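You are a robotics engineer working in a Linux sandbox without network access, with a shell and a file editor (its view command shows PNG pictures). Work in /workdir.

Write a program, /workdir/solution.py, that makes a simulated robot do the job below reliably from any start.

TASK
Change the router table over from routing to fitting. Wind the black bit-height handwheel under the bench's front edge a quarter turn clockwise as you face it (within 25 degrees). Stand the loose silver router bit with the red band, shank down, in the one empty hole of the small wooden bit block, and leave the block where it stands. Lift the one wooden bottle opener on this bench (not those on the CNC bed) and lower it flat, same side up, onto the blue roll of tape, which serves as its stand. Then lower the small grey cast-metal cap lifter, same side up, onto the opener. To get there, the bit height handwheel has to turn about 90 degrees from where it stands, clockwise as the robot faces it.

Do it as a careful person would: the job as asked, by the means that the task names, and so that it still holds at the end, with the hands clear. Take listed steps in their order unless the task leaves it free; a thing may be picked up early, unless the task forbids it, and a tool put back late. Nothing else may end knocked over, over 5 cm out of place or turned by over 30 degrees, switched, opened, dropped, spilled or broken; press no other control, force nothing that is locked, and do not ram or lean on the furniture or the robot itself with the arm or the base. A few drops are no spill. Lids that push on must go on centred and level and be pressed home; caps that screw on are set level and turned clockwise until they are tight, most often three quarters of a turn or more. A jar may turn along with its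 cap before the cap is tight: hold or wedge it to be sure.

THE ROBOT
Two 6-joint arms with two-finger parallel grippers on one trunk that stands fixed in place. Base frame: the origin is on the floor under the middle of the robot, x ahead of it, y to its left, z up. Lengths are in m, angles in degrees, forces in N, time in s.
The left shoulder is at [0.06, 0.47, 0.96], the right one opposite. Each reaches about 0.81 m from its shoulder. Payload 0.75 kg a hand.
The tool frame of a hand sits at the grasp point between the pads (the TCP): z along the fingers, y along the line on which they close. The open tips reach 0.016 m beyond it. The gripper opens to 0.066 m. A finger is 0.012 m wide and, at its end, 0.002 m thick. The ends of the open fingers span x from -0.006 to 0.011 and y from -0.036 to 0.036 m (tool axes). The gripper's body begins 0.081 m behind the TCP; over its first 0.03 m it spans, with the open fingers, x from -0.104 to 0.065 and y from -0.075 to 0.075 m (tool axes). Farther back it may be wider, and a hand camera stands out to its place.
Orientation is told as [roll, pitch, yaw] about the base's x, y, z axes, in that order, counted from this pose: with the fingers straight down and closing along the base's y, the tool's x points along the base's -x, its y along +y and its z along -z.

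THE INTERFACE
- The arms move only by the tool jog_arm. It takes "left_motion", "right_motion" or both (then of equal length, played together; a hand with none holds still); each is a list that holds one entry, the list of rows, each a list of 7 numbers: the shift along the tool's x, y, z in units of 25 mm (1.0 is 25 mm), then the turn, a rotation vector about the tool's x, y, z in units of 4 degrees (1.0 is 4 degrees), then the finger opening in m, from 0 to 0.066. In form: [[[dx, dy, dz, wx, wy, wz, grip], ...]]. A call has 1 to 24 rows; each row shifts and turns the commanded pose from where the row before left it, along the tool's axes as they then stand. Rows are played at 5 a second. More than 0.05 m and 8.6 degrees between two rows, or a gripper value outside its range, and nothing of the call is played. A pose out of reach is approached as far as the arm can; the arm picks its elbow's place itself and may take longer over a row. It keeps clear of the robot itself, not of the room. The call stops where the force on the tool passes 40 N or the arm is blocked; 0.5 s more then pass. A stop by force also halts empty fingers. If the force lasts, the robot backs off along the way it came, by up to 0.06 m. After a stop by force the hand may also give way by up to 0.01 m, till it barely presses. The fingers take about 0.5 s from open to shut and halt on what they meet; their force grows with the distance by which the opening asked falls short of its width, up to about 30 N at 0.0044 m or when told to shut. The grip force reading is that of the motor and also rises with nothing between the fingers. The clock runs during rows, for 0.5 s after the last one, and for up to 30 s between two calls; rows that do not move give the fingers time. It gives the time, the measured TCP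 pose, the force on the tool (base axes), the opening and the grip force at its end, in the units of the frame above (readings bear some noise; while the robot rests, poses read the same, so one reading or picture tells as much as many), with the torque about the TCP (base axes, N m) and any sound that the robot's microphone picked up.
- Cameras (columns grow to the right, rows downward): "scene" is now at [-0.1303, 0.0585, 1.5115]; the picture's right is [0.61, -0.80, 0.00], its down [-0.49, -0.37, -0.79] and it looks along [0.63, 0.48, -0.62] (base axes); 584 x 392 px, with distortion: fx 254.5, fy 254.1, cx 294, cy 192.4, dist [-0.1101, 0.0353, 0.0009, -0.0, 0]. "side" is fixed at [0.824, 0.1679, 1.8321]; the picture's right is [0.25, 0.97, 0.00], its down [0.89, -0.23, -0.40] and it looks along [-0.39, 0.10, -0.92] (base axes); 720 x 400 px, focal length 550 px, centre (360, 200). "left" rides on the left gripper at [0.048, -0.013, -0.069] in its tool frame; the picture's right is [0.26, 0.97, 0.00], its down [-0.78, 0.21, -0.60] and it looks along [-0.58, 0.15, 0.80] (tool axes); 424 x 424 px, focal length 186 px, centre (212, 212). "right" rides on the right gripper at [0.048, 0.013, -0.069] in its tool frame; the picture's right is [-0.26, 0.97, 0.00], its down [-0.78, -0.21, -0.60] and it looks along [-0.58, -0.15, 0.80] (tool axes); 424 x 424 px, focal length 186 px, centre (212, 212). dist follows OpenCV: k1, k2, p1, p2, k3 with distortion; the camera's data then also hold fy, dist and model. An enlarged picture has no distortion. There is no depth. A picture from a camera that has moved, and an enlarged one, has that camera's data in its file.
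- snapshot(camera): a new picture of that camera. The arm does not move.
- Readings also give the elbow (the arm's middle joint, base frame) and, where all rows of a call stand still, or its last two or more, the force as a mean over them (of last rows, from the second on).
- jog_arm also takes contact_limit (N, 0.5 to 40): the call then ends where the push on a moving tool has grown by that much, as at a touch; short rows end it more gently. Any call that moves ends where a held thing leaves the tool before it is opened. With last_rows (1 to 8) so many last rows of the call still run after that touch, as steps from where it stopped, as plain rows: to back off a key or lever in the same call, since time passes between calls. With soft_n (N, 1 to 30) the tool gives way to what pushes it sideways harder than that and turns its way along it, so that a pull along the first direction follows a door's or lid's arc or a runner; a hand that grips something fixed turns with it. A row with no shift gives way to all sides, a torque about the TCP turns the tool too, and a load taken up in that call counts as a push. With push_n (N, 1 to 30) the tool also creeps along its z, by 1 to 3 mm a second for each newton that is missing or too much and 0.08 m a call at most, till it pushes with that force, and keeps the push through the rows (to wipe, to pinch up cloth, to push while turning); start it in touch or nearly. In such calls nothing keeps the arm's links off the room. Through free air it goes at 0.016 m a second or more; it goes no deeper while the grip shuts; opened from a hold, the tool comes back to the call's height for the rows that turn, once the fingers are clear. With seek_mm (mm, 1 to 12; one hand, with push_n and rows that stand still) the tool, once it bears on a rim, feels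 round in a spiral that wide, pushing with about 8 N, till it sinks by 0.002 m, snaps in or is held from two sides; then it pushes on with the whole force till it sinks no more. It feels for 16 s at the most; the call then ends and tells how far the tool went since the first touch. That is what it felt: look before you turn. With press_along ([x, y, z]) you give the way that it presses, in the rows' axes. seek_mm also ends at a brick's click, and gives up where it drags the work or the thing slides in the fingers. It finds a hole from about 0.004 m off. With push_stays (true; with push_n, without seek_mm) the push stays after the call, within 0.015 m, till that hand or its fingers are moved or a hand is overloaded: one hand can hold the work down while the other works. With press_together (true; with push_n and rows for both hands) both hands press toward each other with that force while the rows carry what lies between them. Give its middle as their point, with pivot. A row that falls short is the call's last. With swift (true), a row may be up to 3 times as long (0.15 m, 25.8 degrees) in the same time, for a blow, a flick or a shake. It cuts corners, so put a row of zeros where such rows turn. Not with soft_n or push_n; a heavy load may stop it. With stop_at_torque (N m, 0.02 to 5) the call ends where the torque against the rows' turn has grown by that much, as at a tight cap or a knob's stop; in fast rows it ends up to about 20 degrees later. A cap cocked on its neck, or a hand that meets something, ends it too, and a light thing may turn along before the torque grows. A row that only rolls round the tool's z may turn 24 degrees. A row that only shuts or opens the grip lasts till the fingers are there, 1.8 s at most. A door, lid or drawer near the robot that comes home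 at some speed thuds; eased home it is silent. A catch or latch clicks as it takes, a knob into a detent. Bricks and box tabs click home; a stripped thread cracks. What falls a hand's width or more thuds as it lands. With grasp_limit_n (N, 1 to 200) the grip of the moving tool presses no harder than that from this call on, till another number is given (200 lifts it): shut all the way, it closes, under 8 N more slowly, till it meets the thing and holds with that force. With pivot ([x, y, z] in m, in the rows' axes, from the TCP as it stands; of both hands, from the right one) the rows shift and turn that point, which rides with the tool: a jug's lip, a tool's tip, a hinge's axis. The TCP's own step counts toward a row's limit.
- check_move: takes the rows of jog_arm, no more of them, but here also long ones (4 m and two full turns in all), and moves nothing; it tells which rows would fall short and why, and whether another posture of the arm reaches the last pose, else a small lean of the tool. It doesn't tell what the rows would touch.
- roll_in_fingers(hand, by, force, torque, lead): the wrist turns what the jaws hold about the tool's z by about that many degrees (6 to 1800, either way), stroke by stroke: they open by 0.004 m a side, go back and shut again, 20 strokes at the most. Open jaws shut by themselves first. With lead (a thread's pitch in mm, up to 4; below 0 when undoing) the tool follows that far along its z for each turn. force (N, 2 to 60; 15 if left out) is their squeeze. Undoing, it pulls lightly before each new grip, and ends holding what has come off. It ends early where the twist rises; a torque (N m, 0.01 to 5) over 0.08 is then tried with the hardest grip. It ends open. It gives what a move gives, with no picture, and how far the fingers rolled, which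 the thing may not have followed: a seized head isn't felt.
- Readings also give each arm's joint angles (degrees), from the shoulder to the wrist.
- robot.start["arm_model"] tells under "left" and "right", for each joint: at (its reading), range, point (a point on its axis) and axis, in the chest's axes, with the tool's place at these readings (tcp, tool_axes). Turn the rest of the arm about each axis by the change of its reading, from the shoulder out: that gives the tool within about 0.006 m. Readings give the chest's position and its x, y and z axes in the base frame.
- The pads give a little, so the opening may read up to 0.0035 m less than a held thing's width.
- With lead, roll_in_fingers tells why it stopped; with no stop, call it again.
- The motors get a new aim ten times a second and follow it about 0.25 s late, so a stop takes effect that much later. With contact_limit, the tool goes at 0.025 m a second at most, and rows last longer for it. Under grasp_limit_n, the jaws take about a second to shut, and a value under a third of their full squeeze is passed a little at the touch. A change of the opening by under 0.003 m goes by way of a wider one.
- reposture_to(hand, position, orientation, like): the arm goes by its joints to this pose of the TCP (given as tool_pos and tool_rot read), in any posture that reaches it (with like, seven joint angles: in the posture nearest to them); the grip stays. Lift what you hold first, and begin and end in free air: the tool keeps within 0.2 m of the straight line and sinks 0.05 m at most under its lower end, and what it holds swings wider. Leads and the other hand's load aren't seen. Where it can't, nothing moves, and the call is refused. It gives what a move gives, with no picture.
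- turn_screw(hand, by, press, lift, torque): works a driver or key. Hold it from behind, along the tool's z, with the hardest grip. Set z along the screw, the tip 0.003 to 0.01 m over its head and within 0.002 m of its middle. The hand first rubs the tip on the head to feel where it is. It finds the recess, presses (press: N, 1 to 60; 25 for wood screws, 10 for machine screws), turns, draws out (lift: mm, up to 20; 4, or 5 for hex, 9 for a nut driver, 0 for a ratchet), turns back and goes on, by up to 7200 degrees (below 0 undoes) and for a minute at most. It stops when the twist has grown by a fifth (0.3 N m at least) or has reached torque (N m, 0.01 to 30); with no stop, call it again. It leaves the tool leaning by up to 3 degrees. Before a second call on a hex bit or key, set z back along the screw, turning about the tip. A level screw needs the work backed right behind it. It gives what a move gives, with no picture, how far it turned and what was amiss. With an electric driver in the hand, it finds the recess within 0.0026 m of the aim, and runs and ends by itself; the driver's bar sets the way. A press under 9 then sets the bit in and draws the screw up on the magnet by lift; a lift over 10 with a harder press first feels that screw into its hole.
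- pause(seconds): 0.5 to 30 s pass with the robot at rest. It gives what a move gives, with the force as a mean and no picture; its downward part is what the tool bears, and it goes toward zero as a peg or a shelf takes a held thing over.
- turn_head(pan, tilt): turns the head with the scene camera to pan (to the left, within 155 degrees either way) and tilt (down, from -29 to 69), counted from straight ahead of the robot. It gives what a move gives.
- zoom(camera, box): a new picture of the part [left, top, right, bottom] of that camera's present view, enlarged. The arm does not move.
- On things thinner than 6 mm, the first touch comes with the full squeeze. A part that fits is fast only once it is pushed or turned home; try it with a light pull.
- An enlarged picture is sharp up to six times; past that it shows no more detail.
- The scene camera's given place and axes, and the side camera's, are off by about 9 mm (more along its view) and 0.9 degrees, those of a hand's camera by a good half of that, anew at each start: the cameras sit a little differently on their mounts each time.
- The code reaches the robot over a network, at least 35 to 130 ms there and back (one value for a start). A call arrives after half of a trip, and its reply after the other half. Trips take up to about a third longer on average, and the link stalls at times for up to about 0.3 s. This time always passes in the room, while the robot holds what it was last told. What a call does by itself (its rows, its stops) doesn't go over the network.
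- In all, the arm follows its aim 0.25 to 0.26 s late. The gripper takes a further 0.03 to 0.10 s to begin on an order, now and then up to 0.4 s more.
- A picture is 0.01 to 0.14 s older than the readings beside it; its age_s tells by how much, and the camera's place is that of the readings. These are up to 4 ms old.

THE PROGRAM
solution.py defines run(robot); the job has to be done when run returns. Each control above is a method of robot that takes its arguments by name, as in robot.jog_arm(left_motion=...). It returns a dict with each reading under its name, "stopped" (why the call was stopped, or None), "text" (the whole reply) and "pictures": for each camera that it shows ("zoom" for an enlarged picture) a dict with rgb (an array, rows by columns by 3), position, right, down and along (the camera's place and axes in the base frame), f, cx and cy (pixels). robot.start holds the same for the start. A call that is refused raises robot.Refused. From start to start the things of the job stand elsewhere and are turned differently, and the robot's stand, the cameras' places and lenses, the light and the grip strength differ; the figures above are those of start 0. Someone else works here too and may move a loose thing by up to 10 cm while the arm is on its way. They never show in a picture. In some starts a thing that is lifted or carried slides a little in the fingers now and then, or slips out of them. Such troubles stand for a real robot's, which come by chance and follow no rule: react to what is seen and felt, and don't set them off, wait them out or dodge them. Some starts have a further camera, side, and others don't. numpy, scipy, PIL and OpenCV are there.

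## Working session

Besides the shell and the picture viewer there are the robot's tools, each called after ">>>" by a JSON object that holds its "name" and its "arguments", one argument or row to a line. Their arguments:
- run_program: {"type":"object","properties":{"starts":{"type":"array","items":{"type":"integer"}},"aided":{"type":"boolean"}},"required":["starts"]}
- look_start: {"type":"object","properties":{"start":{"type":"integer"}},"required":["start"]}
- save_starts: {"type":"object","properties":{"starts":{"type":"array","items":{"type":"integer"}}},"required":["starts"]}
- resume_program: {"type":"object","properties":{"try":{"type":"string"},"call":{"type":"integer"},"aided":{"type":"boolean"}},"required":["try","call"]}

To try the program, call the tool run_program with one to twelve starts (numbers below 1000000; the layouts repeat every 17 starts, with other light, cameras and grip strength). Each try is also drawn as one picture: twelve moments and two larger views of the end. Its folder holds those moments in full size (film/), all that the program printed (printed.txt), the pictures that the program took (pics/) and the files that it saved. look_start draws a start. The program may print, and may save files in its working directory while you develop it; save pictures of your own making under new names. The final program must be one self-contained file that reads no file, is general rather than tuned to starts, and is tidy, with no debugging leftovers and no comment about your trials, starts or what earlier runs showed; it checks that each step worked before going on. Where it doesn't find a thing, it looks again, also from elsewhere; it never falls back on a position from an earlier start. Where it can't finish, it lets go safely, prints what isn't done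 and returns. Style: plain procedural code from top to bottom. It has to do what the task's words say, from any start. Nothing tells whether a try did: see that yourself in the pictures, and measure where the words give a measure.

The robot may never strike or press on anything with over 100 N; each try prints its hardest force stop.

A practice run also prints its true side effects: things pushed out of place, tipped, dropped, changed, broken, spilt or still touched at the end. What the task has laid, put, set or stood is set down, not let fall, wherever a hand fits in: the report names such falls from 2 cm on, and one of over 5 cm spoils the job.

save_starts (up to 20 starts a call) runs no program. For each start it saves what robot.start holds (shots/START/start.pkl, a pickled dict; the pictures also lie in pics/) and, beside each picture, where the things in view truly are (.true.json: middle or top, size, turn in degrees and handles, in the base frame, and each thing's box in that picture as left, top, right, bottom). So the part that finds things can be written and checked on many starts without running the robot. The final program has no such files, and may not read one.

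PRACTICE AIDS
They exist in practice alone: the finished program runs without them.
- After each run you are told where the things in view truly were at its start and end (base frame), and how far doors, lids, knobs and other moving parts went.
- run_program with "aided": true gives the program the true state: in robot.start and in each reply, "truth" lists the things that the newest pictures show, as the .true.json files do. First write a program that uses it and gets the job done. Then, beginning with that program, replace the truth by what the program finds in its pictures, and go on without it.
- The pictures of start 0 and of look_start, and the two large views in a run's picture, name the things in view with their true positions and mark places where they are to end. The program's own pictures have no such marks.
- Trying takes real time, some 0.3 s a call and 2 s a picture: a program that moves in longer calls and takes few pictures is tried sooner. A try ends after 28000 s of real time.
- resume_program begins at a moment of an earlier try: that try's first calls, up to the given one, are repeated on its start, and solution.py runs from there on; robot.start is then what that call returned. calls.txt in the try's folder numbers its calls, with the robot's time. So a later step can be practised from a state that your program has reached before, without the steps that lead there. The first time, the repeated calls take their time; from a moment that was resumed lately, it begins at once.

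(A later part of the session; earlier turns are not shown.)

View /workdir/v/a.png

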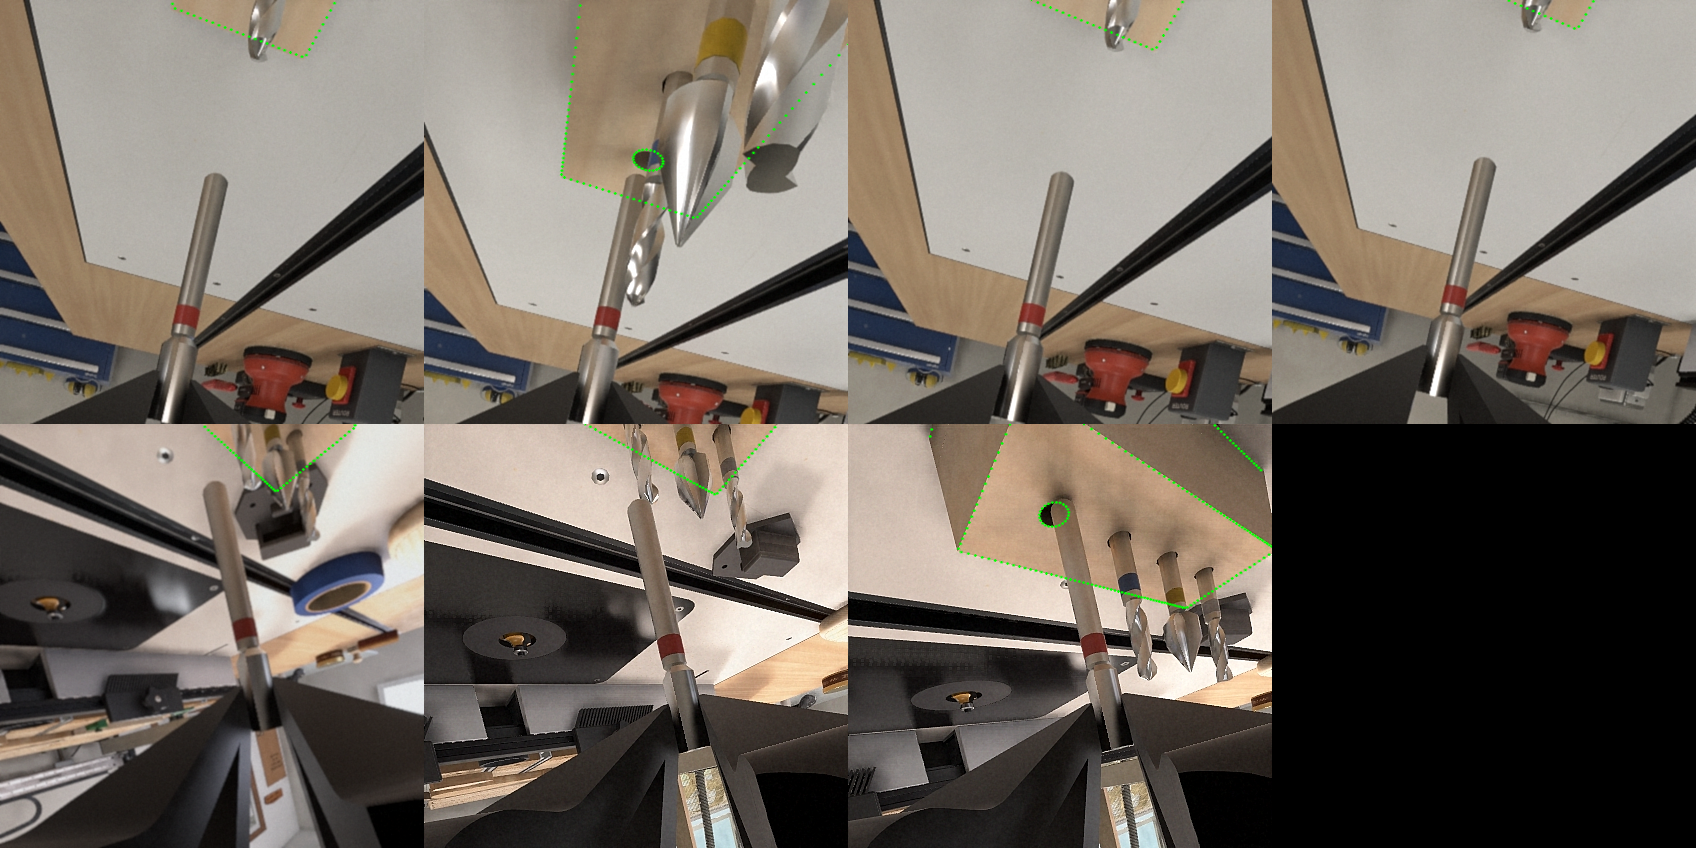

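```bash
cd /workdir && cat build.sh && wc -l src/* dev/* && cat src/a_geom.py src/b_motion.py
```

```text
#!/bin/bash
# build.sh [experiment.py]  -> debug build;  build.sh final -> clean build
cd /workdir
if [ "$1" = final ]; then cat src/*.py | grep -v '#D$' > solution.py
else cat src/*.py dev/debug.py $1 > solution.py; fi
python3 -m py_compile solution.py && wc -l solution.py
    103 src/a_geom.py
    186 src/b_motion.py
    188 src/c_vision.py
    150 src/d_world.py
     49 src/e_things.py
    272 src/f_find.py
    161 src/g_plan.py
    362 src/h_steps.py
     30 dev/b1.py
     14 dev/b2.py
     27 dev/debug.py
     25 dev/e1.py
     22 dev/e10.py
     18 dev/e11.py
     22 dev/e12.py
     19 dev/e13.py
     44 dev/e14.py
     29 dev/e15.py
     19 dev/e2.py
     21 dev/e3.py
     29 dev/e4.py
     48 dev/e5.py
     16 dev/e6.py
     23 dev/e7.py
     16 dev/e8.py
     22 dev/e9.py
      1 dev/eye.pkl
     46 dev/f1.py
     26 dev/f2.py
      8 dev/g1.py
     26 dev/h1.py
     39 dev/h2.py
     27 dev/h3.py
     19 dev/h4.py
     17 dev/h5.py
     23 dev/h6.py
   4388 dev/hand.pkl
   4457 dev/hand2.pkl
     15 dev/j1.py
     20 dev/j2.py
     64 dev/kin.py
     11 dev/layouts.py
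     36 dev/lib.py
     25 dev/m0.py
     19 dev/o1.py
     14 dev/pp.py
      5 dev/pw.py
      8 dev/sh.py
     12 dev/stub.py
      9 dev/t.py
      8 dev/t2.py
      6 dev/t3.py
      7 dev/t4.py
     15 dev/td.py
     12 dev/tl.py
     14 dev/tools.py
     98 dev/vis.py
  11390 total
import functools
import itertools

import cv2
import numpy as np
from scipy.ndimage import gaussian_filter1d, maximum_filter1d
from scipy.spatial.transform import Rotation

inv = np.linalg.inv
norm = np.linalg.norm
X, Y, Z = np.eye(3)


# ---------------------------------------------------------------- geometry

def rigid(place=(0, 0, 0), rotation=(0, 0, 0)):
    """A 4x4 pose from a place and a rotation vector in radians."""
    pose = np.eye(4)
    pose[:3, :3] = cv2.Rodrigues(np.array(rotation, float))[0]
    pose[:3, 3] = place
    return pose


def turn(axis, degrees):
    """A turn about a unit axis; an array of angles gives an array of turns."""
    x, y, z = axis
    cross = np.array([[0, -z, y, 0], [z, 0, -x, 0], [-y, x, 0, 0], [0, 0, 0, 0]])
    angle = np.radians(np.asarray(degrees, float))[..., None, None]
    return np.eye(4) + np.sin(angle) * cross + (1 - np.cos(angle)) * (cross @ cross)


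def nudged(pose, change):
    """The pose shifted by change[:3] and turned about its own origin by change[3:6]."""
    result = rigid(rotation=change[3:6]) @ pose
    result[:3, 3] = pose[:3, 3] + change[:3]
    return result


def rotation_of(pose):
    return Rotation.from_matrix(pose[:3, :3]).as_rotvec()


def carried(pose, points):
    return np.asarray(points) @ pose[:3, :3].T + pose[:3, 3]


def raised(pose, height):
    return rigid(Z * height) @ pose


def wrapped(degrees):
    return (degrees + 180) % 360 - 180


def bearing(vector):
    return np.degrees(np.arctan2(vector[1], vector[0]))


def distance(start, end):
    """How far two poses are apart; a turn counts as the arc of a 0.25 m lever."""
    return max(norm(end[:3, 3] - start[:3, 3]), 0.25 * norm(rotation_of(end @ inv(start))))


def line(start, end, step):
    change = np.r_[end[:3, 3] - start[:3, 3], rotation_of(end @ inv(start))]
    count = int(distance(start, end) / step) + 1
    return [nudged(start, change * (i + 1) / count) for i in range(count)]


# ---------------------------------------------------------------- the arms

SIDE = {"left": -1, "right": 1}
SHOULDER = {"left": np.array([0.06, 0.47, 0.96]), "right": np.array([0.06, -0.47, 0.96])}
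UPPER_ARM, FOREARM, HAND_LENGTH = np.array([0.0595, 0, 0.3]), 0.3, 0.1997
FINGERS_DOWN = turn(Y, 180)
OPEN = 0.066
CAMERA_MOUNT = {"left": rigid((0.0477, -0.0125, -0.069), (-0.5442, -0.4186, 1.264)),
                "right": rigid((0.0477, 0.0125, -0.069), (-0.4484, -0.583, 1.7588))}
# How far an arm's errors may be off at first, and how much they may change from one look to the next.
FIRST_DOUBT = np.array([0.7, 0.7, 0.7, 2.5, 2.5, 2.5, 0.008, 0.008, 0.005, 0.003, 0.003, 0.01])
FRESH_DOUBT = np.array([0.03, 0.03, 0.03, 0.15, 0.15, 0.15, 0.0006, 0.0006, 0.0006, 0, 0, 0])


def forward(hand, joints):
    side = SIDE[hand]
    elbow = rigid(SHOULDER[hand]) @ turn(Z, side * joints[0]) @ turn(Y, joints[1]) @ rigid(UPPER_ARM)
    wrist = elbow @ turn(Y, joints[2]) @ rigid(Z * FOREARM) @ turn(Z, side * joints[3])
    return wrist @ turn(Y, joints[4]) @ turn(Z, side * joints[5]) @ rigid(Z * HAND_LENGTH)


def inverse(hand, poses):
    """Joint angles for tool poses in the base frame; out of reach, the elbow comes out straight."""
    wrist = poses[..., :3, 3] - HAND_LENGTH * poses[..., :3, 2] - SHOULDER[hand]
    upper, crook = norm(UPPER_ARM), np.arctan2(UPPER_ARM[0], UPPER_ARM[2])
    bend = np.arccos(np.clip(((wrist ** 2).sum(-1) - upper ** 2 - FOREARM ** 2) / (2 * upper * FOREARM), -1, 1))
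    lean = (np.arctan2(norm(wrist[..., :2], axis=-1), wrist[..., 2])
            - np.arctan2(FOREARM * np.sin(bend), upper + FOREARM * np.cos(bend)))
    waist = np.arctan2(wrist[..., 1], wrist[..., 0])
    rest = turn(Y, -np.degrees(lean + bend)) @ turn(Z, -np.degrees(waist)) @ poses
    return np.degrees(np.stack([SIDE[hand] * waist, lean - crook, bend + crook,
                                SIDE[hand] * np.arctan2(rest[..., 1, 2], rest[..., 0, 2]),
                                np.arccos(np.clip(rest[..., 2, 2], -1, 1)),
                                SIDE[hand] * np.arctan2(rest[..., 2, 1], -rest[..., 2, 0])], -1))


def new_arm(robot, hand):
    """All that is known of an arm. Its errors are six joint offsets and a shift and turn of its foot."""
    arm = dict(robot=robot, hand=hand, base=rigid(-BENCH_HEIGHT * Z), in_step=False, trim=np.zeros(6), grip=OPEN,
               holds=None, mount=CAMERA_MOUNT[hand], errors=np.zeros(12), doubt=np.diag(FIRST_DOUBT ** 2),
               white=np.full(3, 0.6), calibrated=False)
    take_reading(arm, robot.start)
    arm["command"] = arm["joints"]
    return arm


def true_pose(arm, joints, errors):
    """The tool's pose in the bench frame when its joints read these angles."""
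    return nudged(arm["base"], errors[6:]) @ forward(arm["hand"], joints + errors[:6])


def tool_pose(arm):
    return true_pose(arm, arm["joints"], arm["errors"])


def joints_for(arm, poses):
    return inverse(arm["hand"], inv(nudged(arm["base"], arm["errors"][6:])) @ poses) - arm["errors"][:6]


def shoulder_of(arm):
    return carried(arm["base"], SHOULDER[arm["hand"]])


def take_reading(arm, reading):
    hand = arm["hand"]
    angles = Rotation.from_euler("xyz", reading[hand + "_tool_rot"], degrees=True)
    arm["joints"] = inverse(hand, rigid(reading[hand + "_tool_pos"], angles.as_rotvec()) @ FINGERS_DOWN)
    arm["width"] = reading[hand + "_grip_width"]


# ---------------------------------------------------------------- moving

ROW_TIME = 0.2
JOINT_LOW = np.array([-173, -100, 14, -173, -103, -173])
JOINT_HIGH = np.array([173, 69, 175, 173, 124, 173])
CREEP_TIME = np.array([8, 35, 6, 0.5, 0.5, 0.5])
EXTRA_SAG = {"bit": 0.02, "opener": 0.2, "lifter": 0.08}
PARKED = np.array([-55.0, -20, 100, 0, 100, 0])
TRAVEL_HEIGHT = 0.13
# With the elbow straighter than this, the joints' friction can read as a blow and stop a move.
STRETCHED, EASY_REACH = 39, 0.583


def with_lead(arm, joints, speed):
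    """The command that makes the soft joints pass these angles at this speed, against sag and friction."""
    lever = carried(turn(Y, joints[1]), UPPER_ARM)[0]
    sag = np.array([0, 0.6 + 2.6 * lever, 0.28, 0, 0.1, 0]) * (1 + EXTRA_SAG.get(arm["holds"], 0))
    rising = np.array([0.1, 0.55 + 1.2 * lever, 0.28, 0.1, 0.1, 0.1])
    falling = np.array([0.1, 0.75 + 3.6 * lever, 0.36, 0.1, 0.1, 0.1])
    return joints - sag + arm["trim"] + np.clip(speed * CREEP_TIME, -falling, rising)


def play(arm, commands, **options):
    """Sends joint commands as rows; tells whether all of them were played."""
    hand = arm["hand"]
    poses = [forward(hand, arm["command"])]
    for command in commands:
        poses += line(poses[-1], forward(hand, command), 0.037)
    for first in range(0, len(poses) - 1, 24):
        part = np.array(poses[first:first + 25])
        rows = [np.r_[step[:3, 3] / 0.025, np.degrees(rotation_of(step)) / 4, arm["grip"]].round(7).tolist()
                for step in inv(part[:-1]) @ part[1:]]
        reading = arm["robot"].jog_arm(**{hand + "_motion": [rows]}, **options)
        take_reading(arm, reading)
        arm["reading"] = reading  #D
        if reading["stopped"] or "short" in reading["text"] or distance(part[-1], forward(hand, arm["joints"])) > 0.06:
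            log("STOP", arm["joints"], distance(part[-1], forward(hand, arm["joints"])), reading["text"].splitlines()[-1])  #D
            arm.update(command=arm["joints"], in_step=False)
            return False
    arm["command"] = commands[-1]
    return True


def joint_path(arm, poses):
    """The joint angles along the poses, without jumps and within the joints' ranges."""
    path = np.unwrap(np.vstack([arm["joints"], joints_for(arm, poses)]), period=360, axis=0)
    return np.clip(path[1:], JOINT_LOW, JOINT_HIGH)


def paced(hand, path, step):
    """The joint path cut into rows of at most step metres, gentle at its ends and where the elbow is stretched."""
    poses = [forward(hand, joints) for joints in path]
    lengths = np.array([distance(a, b) for a, b in zip(poses, poses[1:])])
    strain = 14 * abs(np.diff(path[:, 2])) / np.maximum(path[1:, 2] - 11, 10)
    clock = np.r_[0, np.cumsum(np.maximum(lengths / step, strain) + 1e-6)]
    count = int(clock[-1]) + 1
    rates = np.convolve(np.ones(count), np.ones(1 + int(lengths.sum() / count / 0.009)))
    ticks = np.r_[0, np.cumsum(rates)] * clock[-1] / rates.sum()
    return np.column_stack([np.interp(ticks, clock, angles) for angles in path.T])


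def follow(arm, poses, step):
    """Leads the tool along the poses and leaves the joints at rest without strain."""
    path = paced(arm["hand"], np.vstack([arm["joints"], joint_path(arm, poses)]), step)
    speeds = np.diff(path, axis=0) / ROW_TIME * (len(path) - 1) / (len(path) + 3)
    commands = [with_lead(arm, joints, speed) for joints, speed in zip(path, [speeds[0], *speeds])]
    played = play(arm, commands + commands[-1:] * 3 + [with_lead(arm, path[-1], 0)])
    record("follow", arm["hand"], path[0], path[-1], speeds[-1], commands[-1], arm["joints"], arm["width"], arm["holds"], arm["trim"].copy(), len(path))  #D
    return played


def adjust_trim(arm, pose):
    """Adds to later commands half of what the joints fell short of this pose."""
    arm["trim"] = np.clip(arm["trim"] + 0.5 * (joints_for(arm, pose) - arm["joints"]), -1, 1)


def move(arm, pose, step=0.02, within=0.003, attempts=4):
    """Goes straight to the pose and corrects what the joints fall short; tells whether it got there."""
    played = False
    for _ in range(attempts):
        if played:
            adjust_trim(arm, pose)
        played = follow(arm, line(tool_pose(arm), pose, 0.005), step)
        if not played and arm["joints"][2] > STRETCHED:
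            return False
        step /= 1 if played else 2
        log("  move", arm["hand"], pose[:3, 3], "miss", (tool_pose(arm)[:3, 3] - pose[:3, 3]) * 1e3, arm["trim"][:3])  #D
        if norm(tool_pose(arm)[:3, 3] - pose[:3, 3]) < within:
            return distance(tool_pose(arm), pose) < within + 0.02
    return False


def set_grip(arm, opening, **options):
    arm["grip"] = float(opening)
    play(arm, [arm["command"]] * 3, **options)


def shoulder_to_wrist(arm, pose):
    return carried(pose, -HAND_LENGTH * Z) - shoulder_of(arm)


def at_height(arm, pose, height, reach):
    """The pose brought to the height, and drawn toward the shoulder until the wrist is within the reach."""
    pose = raised(pose, height - pose[2, 3])
    wrist = shoulder_to_wrist(arm, pose)
    excess = max(0, 1 - np.sqrt(reach ** 2 - wrist[2] ** 2) / norm(wrist[:2]))
    return rigid(-excess * wrist * [1, 1, 0]) @ pose


def overhead(arm, pose, height=TRAVEL_HEIGHT):
    return at_height(arm, pose, max(height, pose[2, 3]), EASY_REACH)


def swing(arm, joints):
    """Rises clear of the bench and goes to the posture joint by joint, without dipping on the way."""
    for step in (0.032, 0.02, 0.012):
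        rise = line(tool_pose(arm), overhead(arm, tool_pose(arm)), 0.01)
        poses = [true_pose(arm, between, arm["errors"]) for between in np.linspace(joint_path(arm, rise)[-1], joints)]
        heights = np.linspace(poses[0][2, 3], poses[-1][2, 3])
        if follow(arm, rise + [overhead(arm, pose, height) for pose, height in zip(poses, heights)], step):
            return True
    return False


def travel(arm, pose):
    return swing(arm, joints_for(arm, overhead(arm, pose)))


def get_in_step(arm):
    """Rows count from the robot's own last command; a move to an absolute pose makes that known again."""
    pose = forward(arm["hand"], arm["command"])
    angles = Rotation.from_matrix((pose @ FINGERS_DOWN)[:3, :3]).as_euler("xyz", degrees=True)
    try:
        take_reading(arm, arm["robot"].reposture_to(hand=arm["hand"], position=pose[:3, 3].tolist(),
                                                    orientation=angles.tolist(),
                                                    like=np.insert(arm["command"], 2, 0).tolist()))
        arm.update(in_step=True, trim=np.zeros(6))
    except arm["robot"].Refused as refusal:
        print("The arm carries on from its readings:", refusal)


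def park(arm):
    """Swings the arm out of the view; tells whether it moved. A stretched arm first folds joint by joint."""
    if arm["joints"][2] < STRETCHED and tool_pose(arm)[2, 3] > TRAVEL_HEIGHT:
        for change in ([0, -15, 0, 0, 15, 0], [0, 0, 22, 0, -22, 0]):
            follow(arm, [true_pose(arm, arm["joints"] + change, arm["errors"])], 0.03)
    moved = abs(arm["joints"] - PARKED).max() > 6 and swing(arm, PARKED)
    if moved and not arm["in_step"]:
        get_in_step(arm)
    return moved
```

```bash
cd /workdir && cat src/c_vision.py src/d_world.py
```

```text
# ---------------------------------------------------------------- pictures

def as_view(picture):
    """A picture without distortion, in linear light, with its camera's stated pose."""
    rgb, centre = picture["rgb"], np.array([picture["cx"], picture["cy"]]) - 0.5
    if picture.get("dist") is not None:
        lens = np.array([[picture["f"], 0, centre[0]], [0, picture["fy"], centre[1]], [0, 0, 1]])
        ideal = np.array([[picture["f"], 0, centre[0]], [0, picture["f"], centre[1]], [0, 0, 1]])
        rgb = cv2.undistort(rgb, lens, np.array(picture["dist"]), None, ideal)
    pose = rigid(picture["position"], rotation_of(np.column_stack([picture[key] for key in ("right", "down", "along")])))
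    return dict(light=(rgb.astype(np.float32) / 255) ** 2.2, f=picture["f"], centre=centre, pose=pose,
                shown=np.pad(np.ones(np.subtract(rgb.shape[:2], 6), np.float32), 3), screens=[])


def project(view, points, pose=None):
    pose = view["pose"] if pose is None else pose
    seen = (np.asarray(points) - pose[:3, 3]) @ pose[:3, :3]
    return view["centre"] + view["f"] * seen[..., :2] / np.maximum(seen[..., 2:], 1e-3)


def sample(image, pixels):
    grid = np.clip(pixels, -1e4, 1e4).reshape(len(pixels), -1, 2).astype(np.float32)
    return cv2.remap(image, grid, None, cv2.INTER_LINEAR).reshape(pixels.shape[:-1] + image.shape[2:])


def screened(view, screens):
    """The view with the parts out of use that lie behind any of the screens, each a cloud of points."""
    shown = view["shown"].copy()
    for points in screens:
        outline = cv2.convexHull(np.clip(project(view, points), -30000, 30000).astype(np.int32))
        cv2.fillConvexPoly(shown, outline, 0)
        cv2.polylines(shown, [outline], True, 0, 7)
    return {**view, "shown": shown, "screens": view["screens"] + screens}


def zoom(view, point, span):
    """An enlarged view, about span metres high at the point, from the camera whose whole view is given."""
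    size = np.array(view["shown"].shape[::-1])
    share = np.clip(span * view["f"] / carried(inv(view["pose"]), point)[2] / size[1], 1 / 6, 1)
    corner = np.clip(project(view, point) - size * share / 2, 0, size * (1 - share))
    box = np.r_[corner, corner + size * share].astype(int).tolist()
    picture = view["robot"].zoom(camera=view["camera"], box=box)["pictures"]["zoom"]
    return screened({**view, **as_view(picture), "pose": view["pose"]}, view["screens"])


def snapshot(robot, camera):
    return dict(as_view(robot.snapshot(camera=camera)["pictures"][camera]), robot=robot, camera=camera)


def from_above(view, low, high, height, cell):
    """The view laid onto a level plane, as a map with rows along x and columns along y, and what it covers."""
    xs, ys = np.meshgrid(np.arange(low[0], high[0], cell), np.arange(low[1], high[1], cell), indexing="ij")
    pixels = project(view, np.dstack([xs, ys, np.full_like(xs, height)]))
    return sample(view["light"], pixels), sample(view["shown"], pixels) > 0.99


# ---------------------------------------------------------------- fitting models to edges

# An edge is a row of seven numbers: a point, a point a little farther along it, and its kind.
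# Seen along the edge, its left side is the darker or the lighter one, or either; or it is a dark line.
DARKER, LIGHTER, EITHER, DARK_LINE = range(4)


def edges_along(corners, kind, spacing):
    rows = []
    for start, end in zip(np.array(corners[:-1], float), np.array(corners[1:], float)):
        count = max(1, round(norm(end - start) / spacing))
        points = start + np.outer((np.arange(count) + 0.5) / count, end - start)
        rows.append(np.c_[points, points + 1e-4 * (end - start) / norm(end - start), np.full(count, kind)])
    return np.vstack(rows)


def edges_moved(pose, edges):
    return np.c_[carried(pose, edges[:, :3]), carried(pose, edges[:, 3:6]), edges[:, 6]]


def edge_strengths(view, camera, edges, reach):
    """How strongly each edge shows at offsets of up to reach pixels across it."""
    start = project(view, edges[:, :3], camera)
    along = project(view, edges[:, 3:6], camera) - start
    along /= norm(along, axis=1, keepdims=True) + 1e-12
    across = along[:, ::-1] * [1, -1]
    offsets = np.arange(-reach - 6, reach + 6.25, 0.5)
    pixels = start[:, None] + offsets[:, None] * across[:, None]
    profile = sum(sample(view["light"], pixels + k * along[:, None]) for k in (-1.5, 0, 1.5)) / 3
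    slopes = gaussian_filter1d(profile, 1.6, axis=1, order=1) / (profile.mean((1, 2), keepdims=True) + 0.01)
    slope = slopes.mean(2)
    falls, rises = np.maximum(-slope, 0), np.maximum(slope, 0)
    dips = np.sqrt(np.max([np.roll(falls, k, 1) * np.roll(rises, -k, 1) for k in range(2, 10)], 0))
    strength = np.choose(edges[:, 6:].astype(int), [falls, rises, np.sqrt(slope ** 2 + 4 * slopes.var(2)), dips])
    shown = maximum_filter1d(1 - sample(view["shown"], pixels), 7, axis=1) < 0.01
    return across, offsets[12:-12], np.where(shown, strength, np.nan)[:, 12:-12]


def edge_slopes(model, state, spread, across):
    """How many pixels each edge moves across itself for a step along each column of spread."""
    def places(values):
        return np.vstack([project(view, edges[:, :3], camera) for view, camera, edges in model(values)])
    now = places(state)
    return np.array([((places(state + 1e-3 * step) - now) * across).sum(1) * 1e3 for step in spread.T]).T


def search(model, guess, spread, reach):
    """The state near the guess that puts most edges on edges of the pictures, found by trying many."""
    found = [edge_strengths(*part, reach) for part in model(guess)]
    strength = np.nan_to_num(np.vstack([part[2] for part in found]))
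    useful = strength.max(1) > 0.04
    if useful.sum() < 10:
        return guess
    slopes = edge_slopes(model, guess, spread, np.vstack([part[0] for part in found]))[useful]
    strength = np.minimum(strength[useful] / 0.08, 1) ** 2
    random = np.random.default_rng(0)
    trials = random.normal(size=(4000, spread.shape[1]))
    for blur in (6, 4, 2.5, 1.5, 1):
        blurred = gaussian_filter1d(maximum_filter1d(strength, int(2 * blur) + 1, axis=1), blur, axis=1)
        blurred[:, [0, -1]] = 0
        columns = np.clip(np.rint(2 * (trials @ slopes.T + reach)), 0, 4 * reach).astype(int)
        scores = blurred[np.arange(len(slopes)), columns].sum(1) - 0.5 * (trials ** 2).sum(1)
        best = trials[np.argsort(-scores)[:60]]
        scatter = min(0.5, blur / np.sqrt((slopes ** 2).sum(1).mean()))
        trials = np.vstack([best, random.normal(np.repeat(best, 30, 0), scatter)])
    return guess + spread @ best[0]


def fit(model, guess, spread, start=None, reaches=(6, 4, 3, 2, 2)):
    """Pulls a model onto the nearest edges. model(state) lists (view, camera pose, edges) for each view.

    Gives the state, the share of the edges in sight that were met, and the covariance."""
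    state = np.array(guess if start is None else start, float)
    for reach in reaches:
        found = [edge_strengths(*part, reach) for part in model(state)]
        offsets, strength = found[0][1][1:-1], np.vstack([part[2] for part in found])
        before, here, after = strength[:, :-2], strength[:, 1:-1], strength[:, 2:]
        peaks = (here >= before) & (here > after) & (here > 0.02)
        merit = np.where(peaks, np.sqrt(here) * np.exp(-1.1 * (offsets / reach) ** 2), 0)
        exact = offsets + 0.25 * (before - after) / np.minimum(before - 2 * here + after, -1e-9)
        met = peaks.any(1)
        misses = np.where(met, exact[np.arange(len(met)), merit.argmax(1)], 0)
        slopes = edge_slopes(model, state, spread, np.vstack([part[0] for part in found])) * met[:, None]
        step = np.zeros(spread.shape[1])
        for scale in (reach / 2, reach / 3, reach / 4, reach / 4):
            weights = 2 / (1 + ((misses - slopes @ step) / scale) ** 2)
            stiffness = slopes.T @ (slopes * weights[:, None]) + np.eye(len(step))
            step = np.linalg.solve(stiffness, slopes.T @ (weights * misses) - np.linalg.pinv(spread) @ (state - guess))
        state = state + spread @ step
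    in_sight = np.isfinite(strength[:, 2 * reach]).sum()
    quality = (met & (abs(misses - slopes @ step) < 1)).sum() / max(in_sight, 0.25 * len(met))
    return state, quality, spread @ inv(stiffness) @ spread.T


# ---------------------------------------------------------------- the router table

# The bench frame has its origin where the router's bit comes through the top, x away from the front edge.
BENCH_HEIGHT = 0.83
FRONT_EDGE = -0.415
TOP_FRONT, TOP_SIDE = -0.3365, 0.4112
TRACK_FRONT, TRACK_BACK = -0.154, -0.1243
PLATE_FRONT, PLATE_SIDE = -0.1121, 0.1486
TABLE_EDGES = np.vstack([edges_along([(*start, 0), (*end, 0)], kind, 0.009) for start, end, kind in [
    ((TOP_FRONT, -0.4), (TOP_FRONT, 0.4), DARK_LINE),
    ((-0.33, TOP_SIDE), (-0.16, TOP_SIDE), DARK_LINE), ((-0.12, TOP_SIDE), (0.1, TOP_SIDE), DARK_LINE),
    ((-0.33, -TOP_SIDE), (-0.16, -TOP_SIDE), DARK_LINE), ((-0.12, -TOP_SIDE), (0.1, -TOP_SIDE), DARK_LINE),
    ((TRACK_FRONT, 0.7), (TRACK_FRONT, -0.7), DARKER), ((TRACK_BACK, -0.7), (TRACK_BACK, 0.7), DARKER),
    ((PLATE_FRONT, 0.13), (PLATE_FRONT, -0.13), DARKER),
    ((-0.09, -PLATE_SIDE), (0.09, -PLATE_SIDE), DARKER), ((0.09, PLATE_SIDE), (-0.09, PLATE_SIDE), DARKER),
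    ((FRONT_EDGE, -0.7), (FRONT_EDGE, 0.7), DARKER)]])


def spot_table(view):
    """A rough pose of the bench frame, from the pattern of white top, black parts and wood, and its score."""
    cell, low = 0.008, np.array([0.0, -1.5])
    light, covered = from_above(view, low, (1.5, 1.5), BENCH_HEIGHT, cell)
    logs = np.log(light + 0.01)
    features = np.dstack([logs.mean(2), 2 * (logs[..., 0] - logs[..., 2])])
    features[~covered] = features[covered].mean(0) if covered.any() else 0
    grid = np.dstack([*np.meshgrid(np.arange(-0.4, 0.1, cell), np.arange(-0.55, 0.55, cell), indexing="ij")])
    trials = []
    for yaw in range(-18, 19, 2):
        x, y = np.moveaxis(grid @ turn(Z, yaw)[:2, :2], 2, 0)
        pattern = np.where(((x > TOP_FRONT) & (abs(y) < TOP_SIDE))[..., None], (0, 0), (-0.5, 2))
        pattern[(x > TRACK_FRONT) & (x < TRACK_BACK) | (x > PLATE_FRONT) & (abs(y) < PLATE_SIDE)] = (-2.5, 0)
        scores = cv2.matchTemplate(features, pattern.astype(np.float32), cv2.TM_CCOEFF_NORMED)
        scores *= cv2.matchTemplate(np.float32(covered), np.ones_like(x, np.float32), cv2.TM_CCORR) > 0.6 * x.size
        place = low + cell * np.array(np.unravel_index(scores.argmax(), scores.shape)) - grid[0, 0]
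        trials.append((scores.max(), rigid((*place, BENCH_HEIGHT)) @ turn(Z, yaw)))
    return max(trials, key=lambda trial: trial[0])


def white_in(view, otherwise):
    """The colour of the table's white top in this view."""
    top = np.mgrid[TOP_FRONT + 0.01:TRACK_FRONT - 0.01:0.01, 0.01 - TOP_SIDE:TOP_SIDE:0.01, 0:1][..., 0]
    pixels = project(view, np.moveaxis(top, 0, 2))
    colours = sample(view["light"], pixels)[sample(view["shown"], pixels) > 0.99]
    if len(colours) < 300:
        return otherwise
    return np.median(colours[colours[:, 2] >= np.percentile(colours[:, 2], 30)], axis=0) + 0.001


def turn_head_to(robot, camera_place, point):
    way = point - camera_place
    robot.turn_head(pan=float(bearing(way)), tilt=float(min(bearing([norm(way[:2]), -way[2]]), 68)))


def look_from_head(job, point):
    """Turns the head to a point on the bench and finds the camera's true pose from the table's lines."""
    robot, base = job["robot"], job["base"]
    turn_head_to(robot, robot.start["pictures"]["scene"]["position"], carried(inv(base), point))
    view = snapshot(robot, "scene")
    stated, spread = view["pose"], np.diag([0.012] * 3 + [0.015] * 3)
    views = [view]

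    def model(change):
        return [(each, nudged(base @ stated, change), TABLE_EDGES) for each in views]
    change, _, _ = fit(model, np.zeros(6), spread, search(model, np.zeros(6), spread, 15))
    view["pose"] = nudged(base @ stated, change)
    views = [zoom(view, (-0.19, y, 0), 0.55) for y in (-0.2, 0.25)]
    change, quality, _ = fit(model, np.zeros(6), spread, change)
    view["pose"] = nudged(base @ stated, change)
    log("head", quality, change)  #D
    if quality < 0.55:
        return False
    base = turn(Z, bearing((view["pose"] @ inv(stated))[:2, 0]))
    base[:3, 3] = (view["pose"][:3, 3] - carried(base, stated[:3, 3])) * [1, 1, 0] - BENCH_HEIGHT * Z
    view["white"] = white_in(view, np.full(3, 0.6))
    job.update(scene=view, base=base)
    return True


def find_table(job):
    robot = job["robot"]
    pan, tilt = robot.start["head pan, tilt"]
    for pan, tilt in ((pan, tilt), (0, 45), (35, 45), (-35, 45)):
        robot.turn_head(pan=pan, tilt=tilt)
        score, bench = spot_table(snapshot(robot, "scene"))
        job["base"] = inv(bench)
        if score > 0.3 and look_from_head(job, (-0.27, 0.1, 0)):
            for arm in job["arms"]:
                arm["base"] = job["base"]
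            return True
    return False


# ---------------------------------------------------------------- calibrating the hands

FINGERTIP = np.array([0.0025, 0, 0.0169])


def finger_corners(opening, depth):
    """The four corners of the finger on the tool's +y side, this far back from its tip."""
    return np.array([(x, opening / 2 + y, FINGERTIP[2] - depth)
                     for x in (0.0074 + 0.204 * depth, -0.0025 - 0.358 * depth)
                     for y in (0.1005 * depth, 0.0022 + 0.437 * depth)])


def finger_edges(opening):
    """The outline of both fingers as the hand's camera sees it, in the tool frame."""
    tip, near, middle, far = (finger_corners(opening, depth) for depth in (0, 0.001, 0.03, 0.05))
    one = np.vstack([edges_along(corners, DARKER, 0.0012) for corners in (
        (middle[1], near[1]), (tip[0] - 0.001 * X, tip[2] + 0.001 * X), (near[2], far[2]))])
    return np.vstack([one, np.c_[one[:, :6] * [1, -1, 1, 1, -1, 1], np.full(len(one), LIGHTER)]])


def screens_of(arm):
    """The fingers and what they hold, as clouds of points in the tool frame."""
    corners = np.vstack([finger_corners(arm["width"], depth) for depth in (0, 0.07)])
    load = [carried(arm["load"], body_of(arm["holds"]))] if arm["holds"] in ("opener", "lifter") else []
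    return [corners, corners * [1, -1, 1]] + load


def look_from_hand(arm):
    """A view of the hand's camera. The table's lines in it sharpen what is known of the arm's errors."""
    hand = arm["hand"]
    whole = snapshot(arm["robot"], hand)
    arm["joints"] = inverse(hand, whole["pose"] @ inv(CAMERA_MOUNT[hand]))
    camera = whole["pose"] = tool_pose(arm) @ arm["mount"]
    view = screened(whole, [carried(tool_pose(arm), points) for points in screens_of(arm)])
    edges = TABLE_EDGES[carried(inv(camera), TABLE_EDGES[:, :3])[:, 2] > 0.04]
    edges = edges[sample(view["shown"], project(view, edges[:, :3], camera)) > 0] if len(edges) else edges
    spread = np.linalg.cholesky(arm["doubt"] + np.diag(FRESH_DOUBT ** 2))

    def model(errors):
        return [(view, true_pose(arm, arm["joints"], errors) @ arm["mount"], edges)]
    trusted = False
    if len(edges) > 40:
        errors, quality, doubt = fit(model, arm["errors"], spread, search(model, arm["errors"], spread, 40))
        trusted = quality > 0.45
        before = tool_pose(arm)  #D
        if trusted:
            arm.update(errors=errors, doubt=doubt)
        log("  look", hand, len(edges), quality, (tool_pose(arm) - before)[:3, 3] * 1e3, np.degrees(rotation_of(tool_pose(arm) @ inv(before))))  #D
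    if not arm["calibrated"]:
        arm["white"] = white_in(view, arm["white"])
    whole.update(pose=tool_pose(arm) @ arm["mount"], white=arm["white"], trusted=trusted)
    return screened(whole, [carried(tool_pose(arm), points) for points in screens_of(arm)[:2]])


def find_mount(arm):
    """Finds where the camera sits on the hand from the outline of the fingers against the white top."""
    robot, hand, nominal = arm["robot"], arm["hand"], CAMERA_MOUNT[arm["hand"]]
    shots = []
    for opening, span in ((OPEN, 0.11), (0.02, 0.09)):
        if arm["grip"] != opening:
            set_grip(arm, opening)
        whole = dict(as_view(robot.start["pictures"][hand]), robot=robot, camera=hand, pose=nominal)
        shots.append((zoom(whole, (0, 0, 0), span), finger_edges(arm["width"])))

    def model(change):
        return [(view, nudged(nominal, change), edges) for view, edges in shots]
    spread = np.diag([0.005] * 3 + [0.008] * 3)
    change, quality, _ = fit(model, np.zeros(6), spread, search(model, np.zeros(6), spread, 90), (15, 10, 6, 4, 2, 2))
    log("mount", hand, quality, change)  #D
    if quality > 0.6:
        arm["mount"] = nudged(nominal, change)
    return quality > 0.6


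def hover_pose(arm, point, yaw=0):
    """A pose high over the point, with the fingers leaning as the reach asks."""
    way = point - shoulder_of(arm)
    lean = np.clip(200 * (norm(way[:2]) - 0.56), -10, 20)
    return overhead(arm, rigid(point) @ turn(Z, bearing(way)) @ turn(Y, -lean) @ turn(Z, yaw) @ FINGERS_DOWN)


def calibrate(arm):
    """Learns the camera's mount and the arm's errors over the white top; tells whether that worked."""
    if arm["calibrated"]:
        return True
    mounted, looks = False, 0
    for x, y, yaw in ((-0.23, 0.24, 0), (-0.28, 0.12, 45), (-0.2, 0.18, -30), (-0.25, 0.3, 20), (-0.3, 0.05, 0)):
        travel(arm, hover_pose(arm, np.array([x, np.clip(shoulder_of(arm)[1], -y, y), 0]), yaw * SIDE[arm["hand"]]))
        mounted = mounted or find_mount(arm)
        looks += mounted and look_from_hand(arm)["trusted"]
        if looks == 2:
            arm["calibrated"] = True
            break
    return arm["calibrated"]
```

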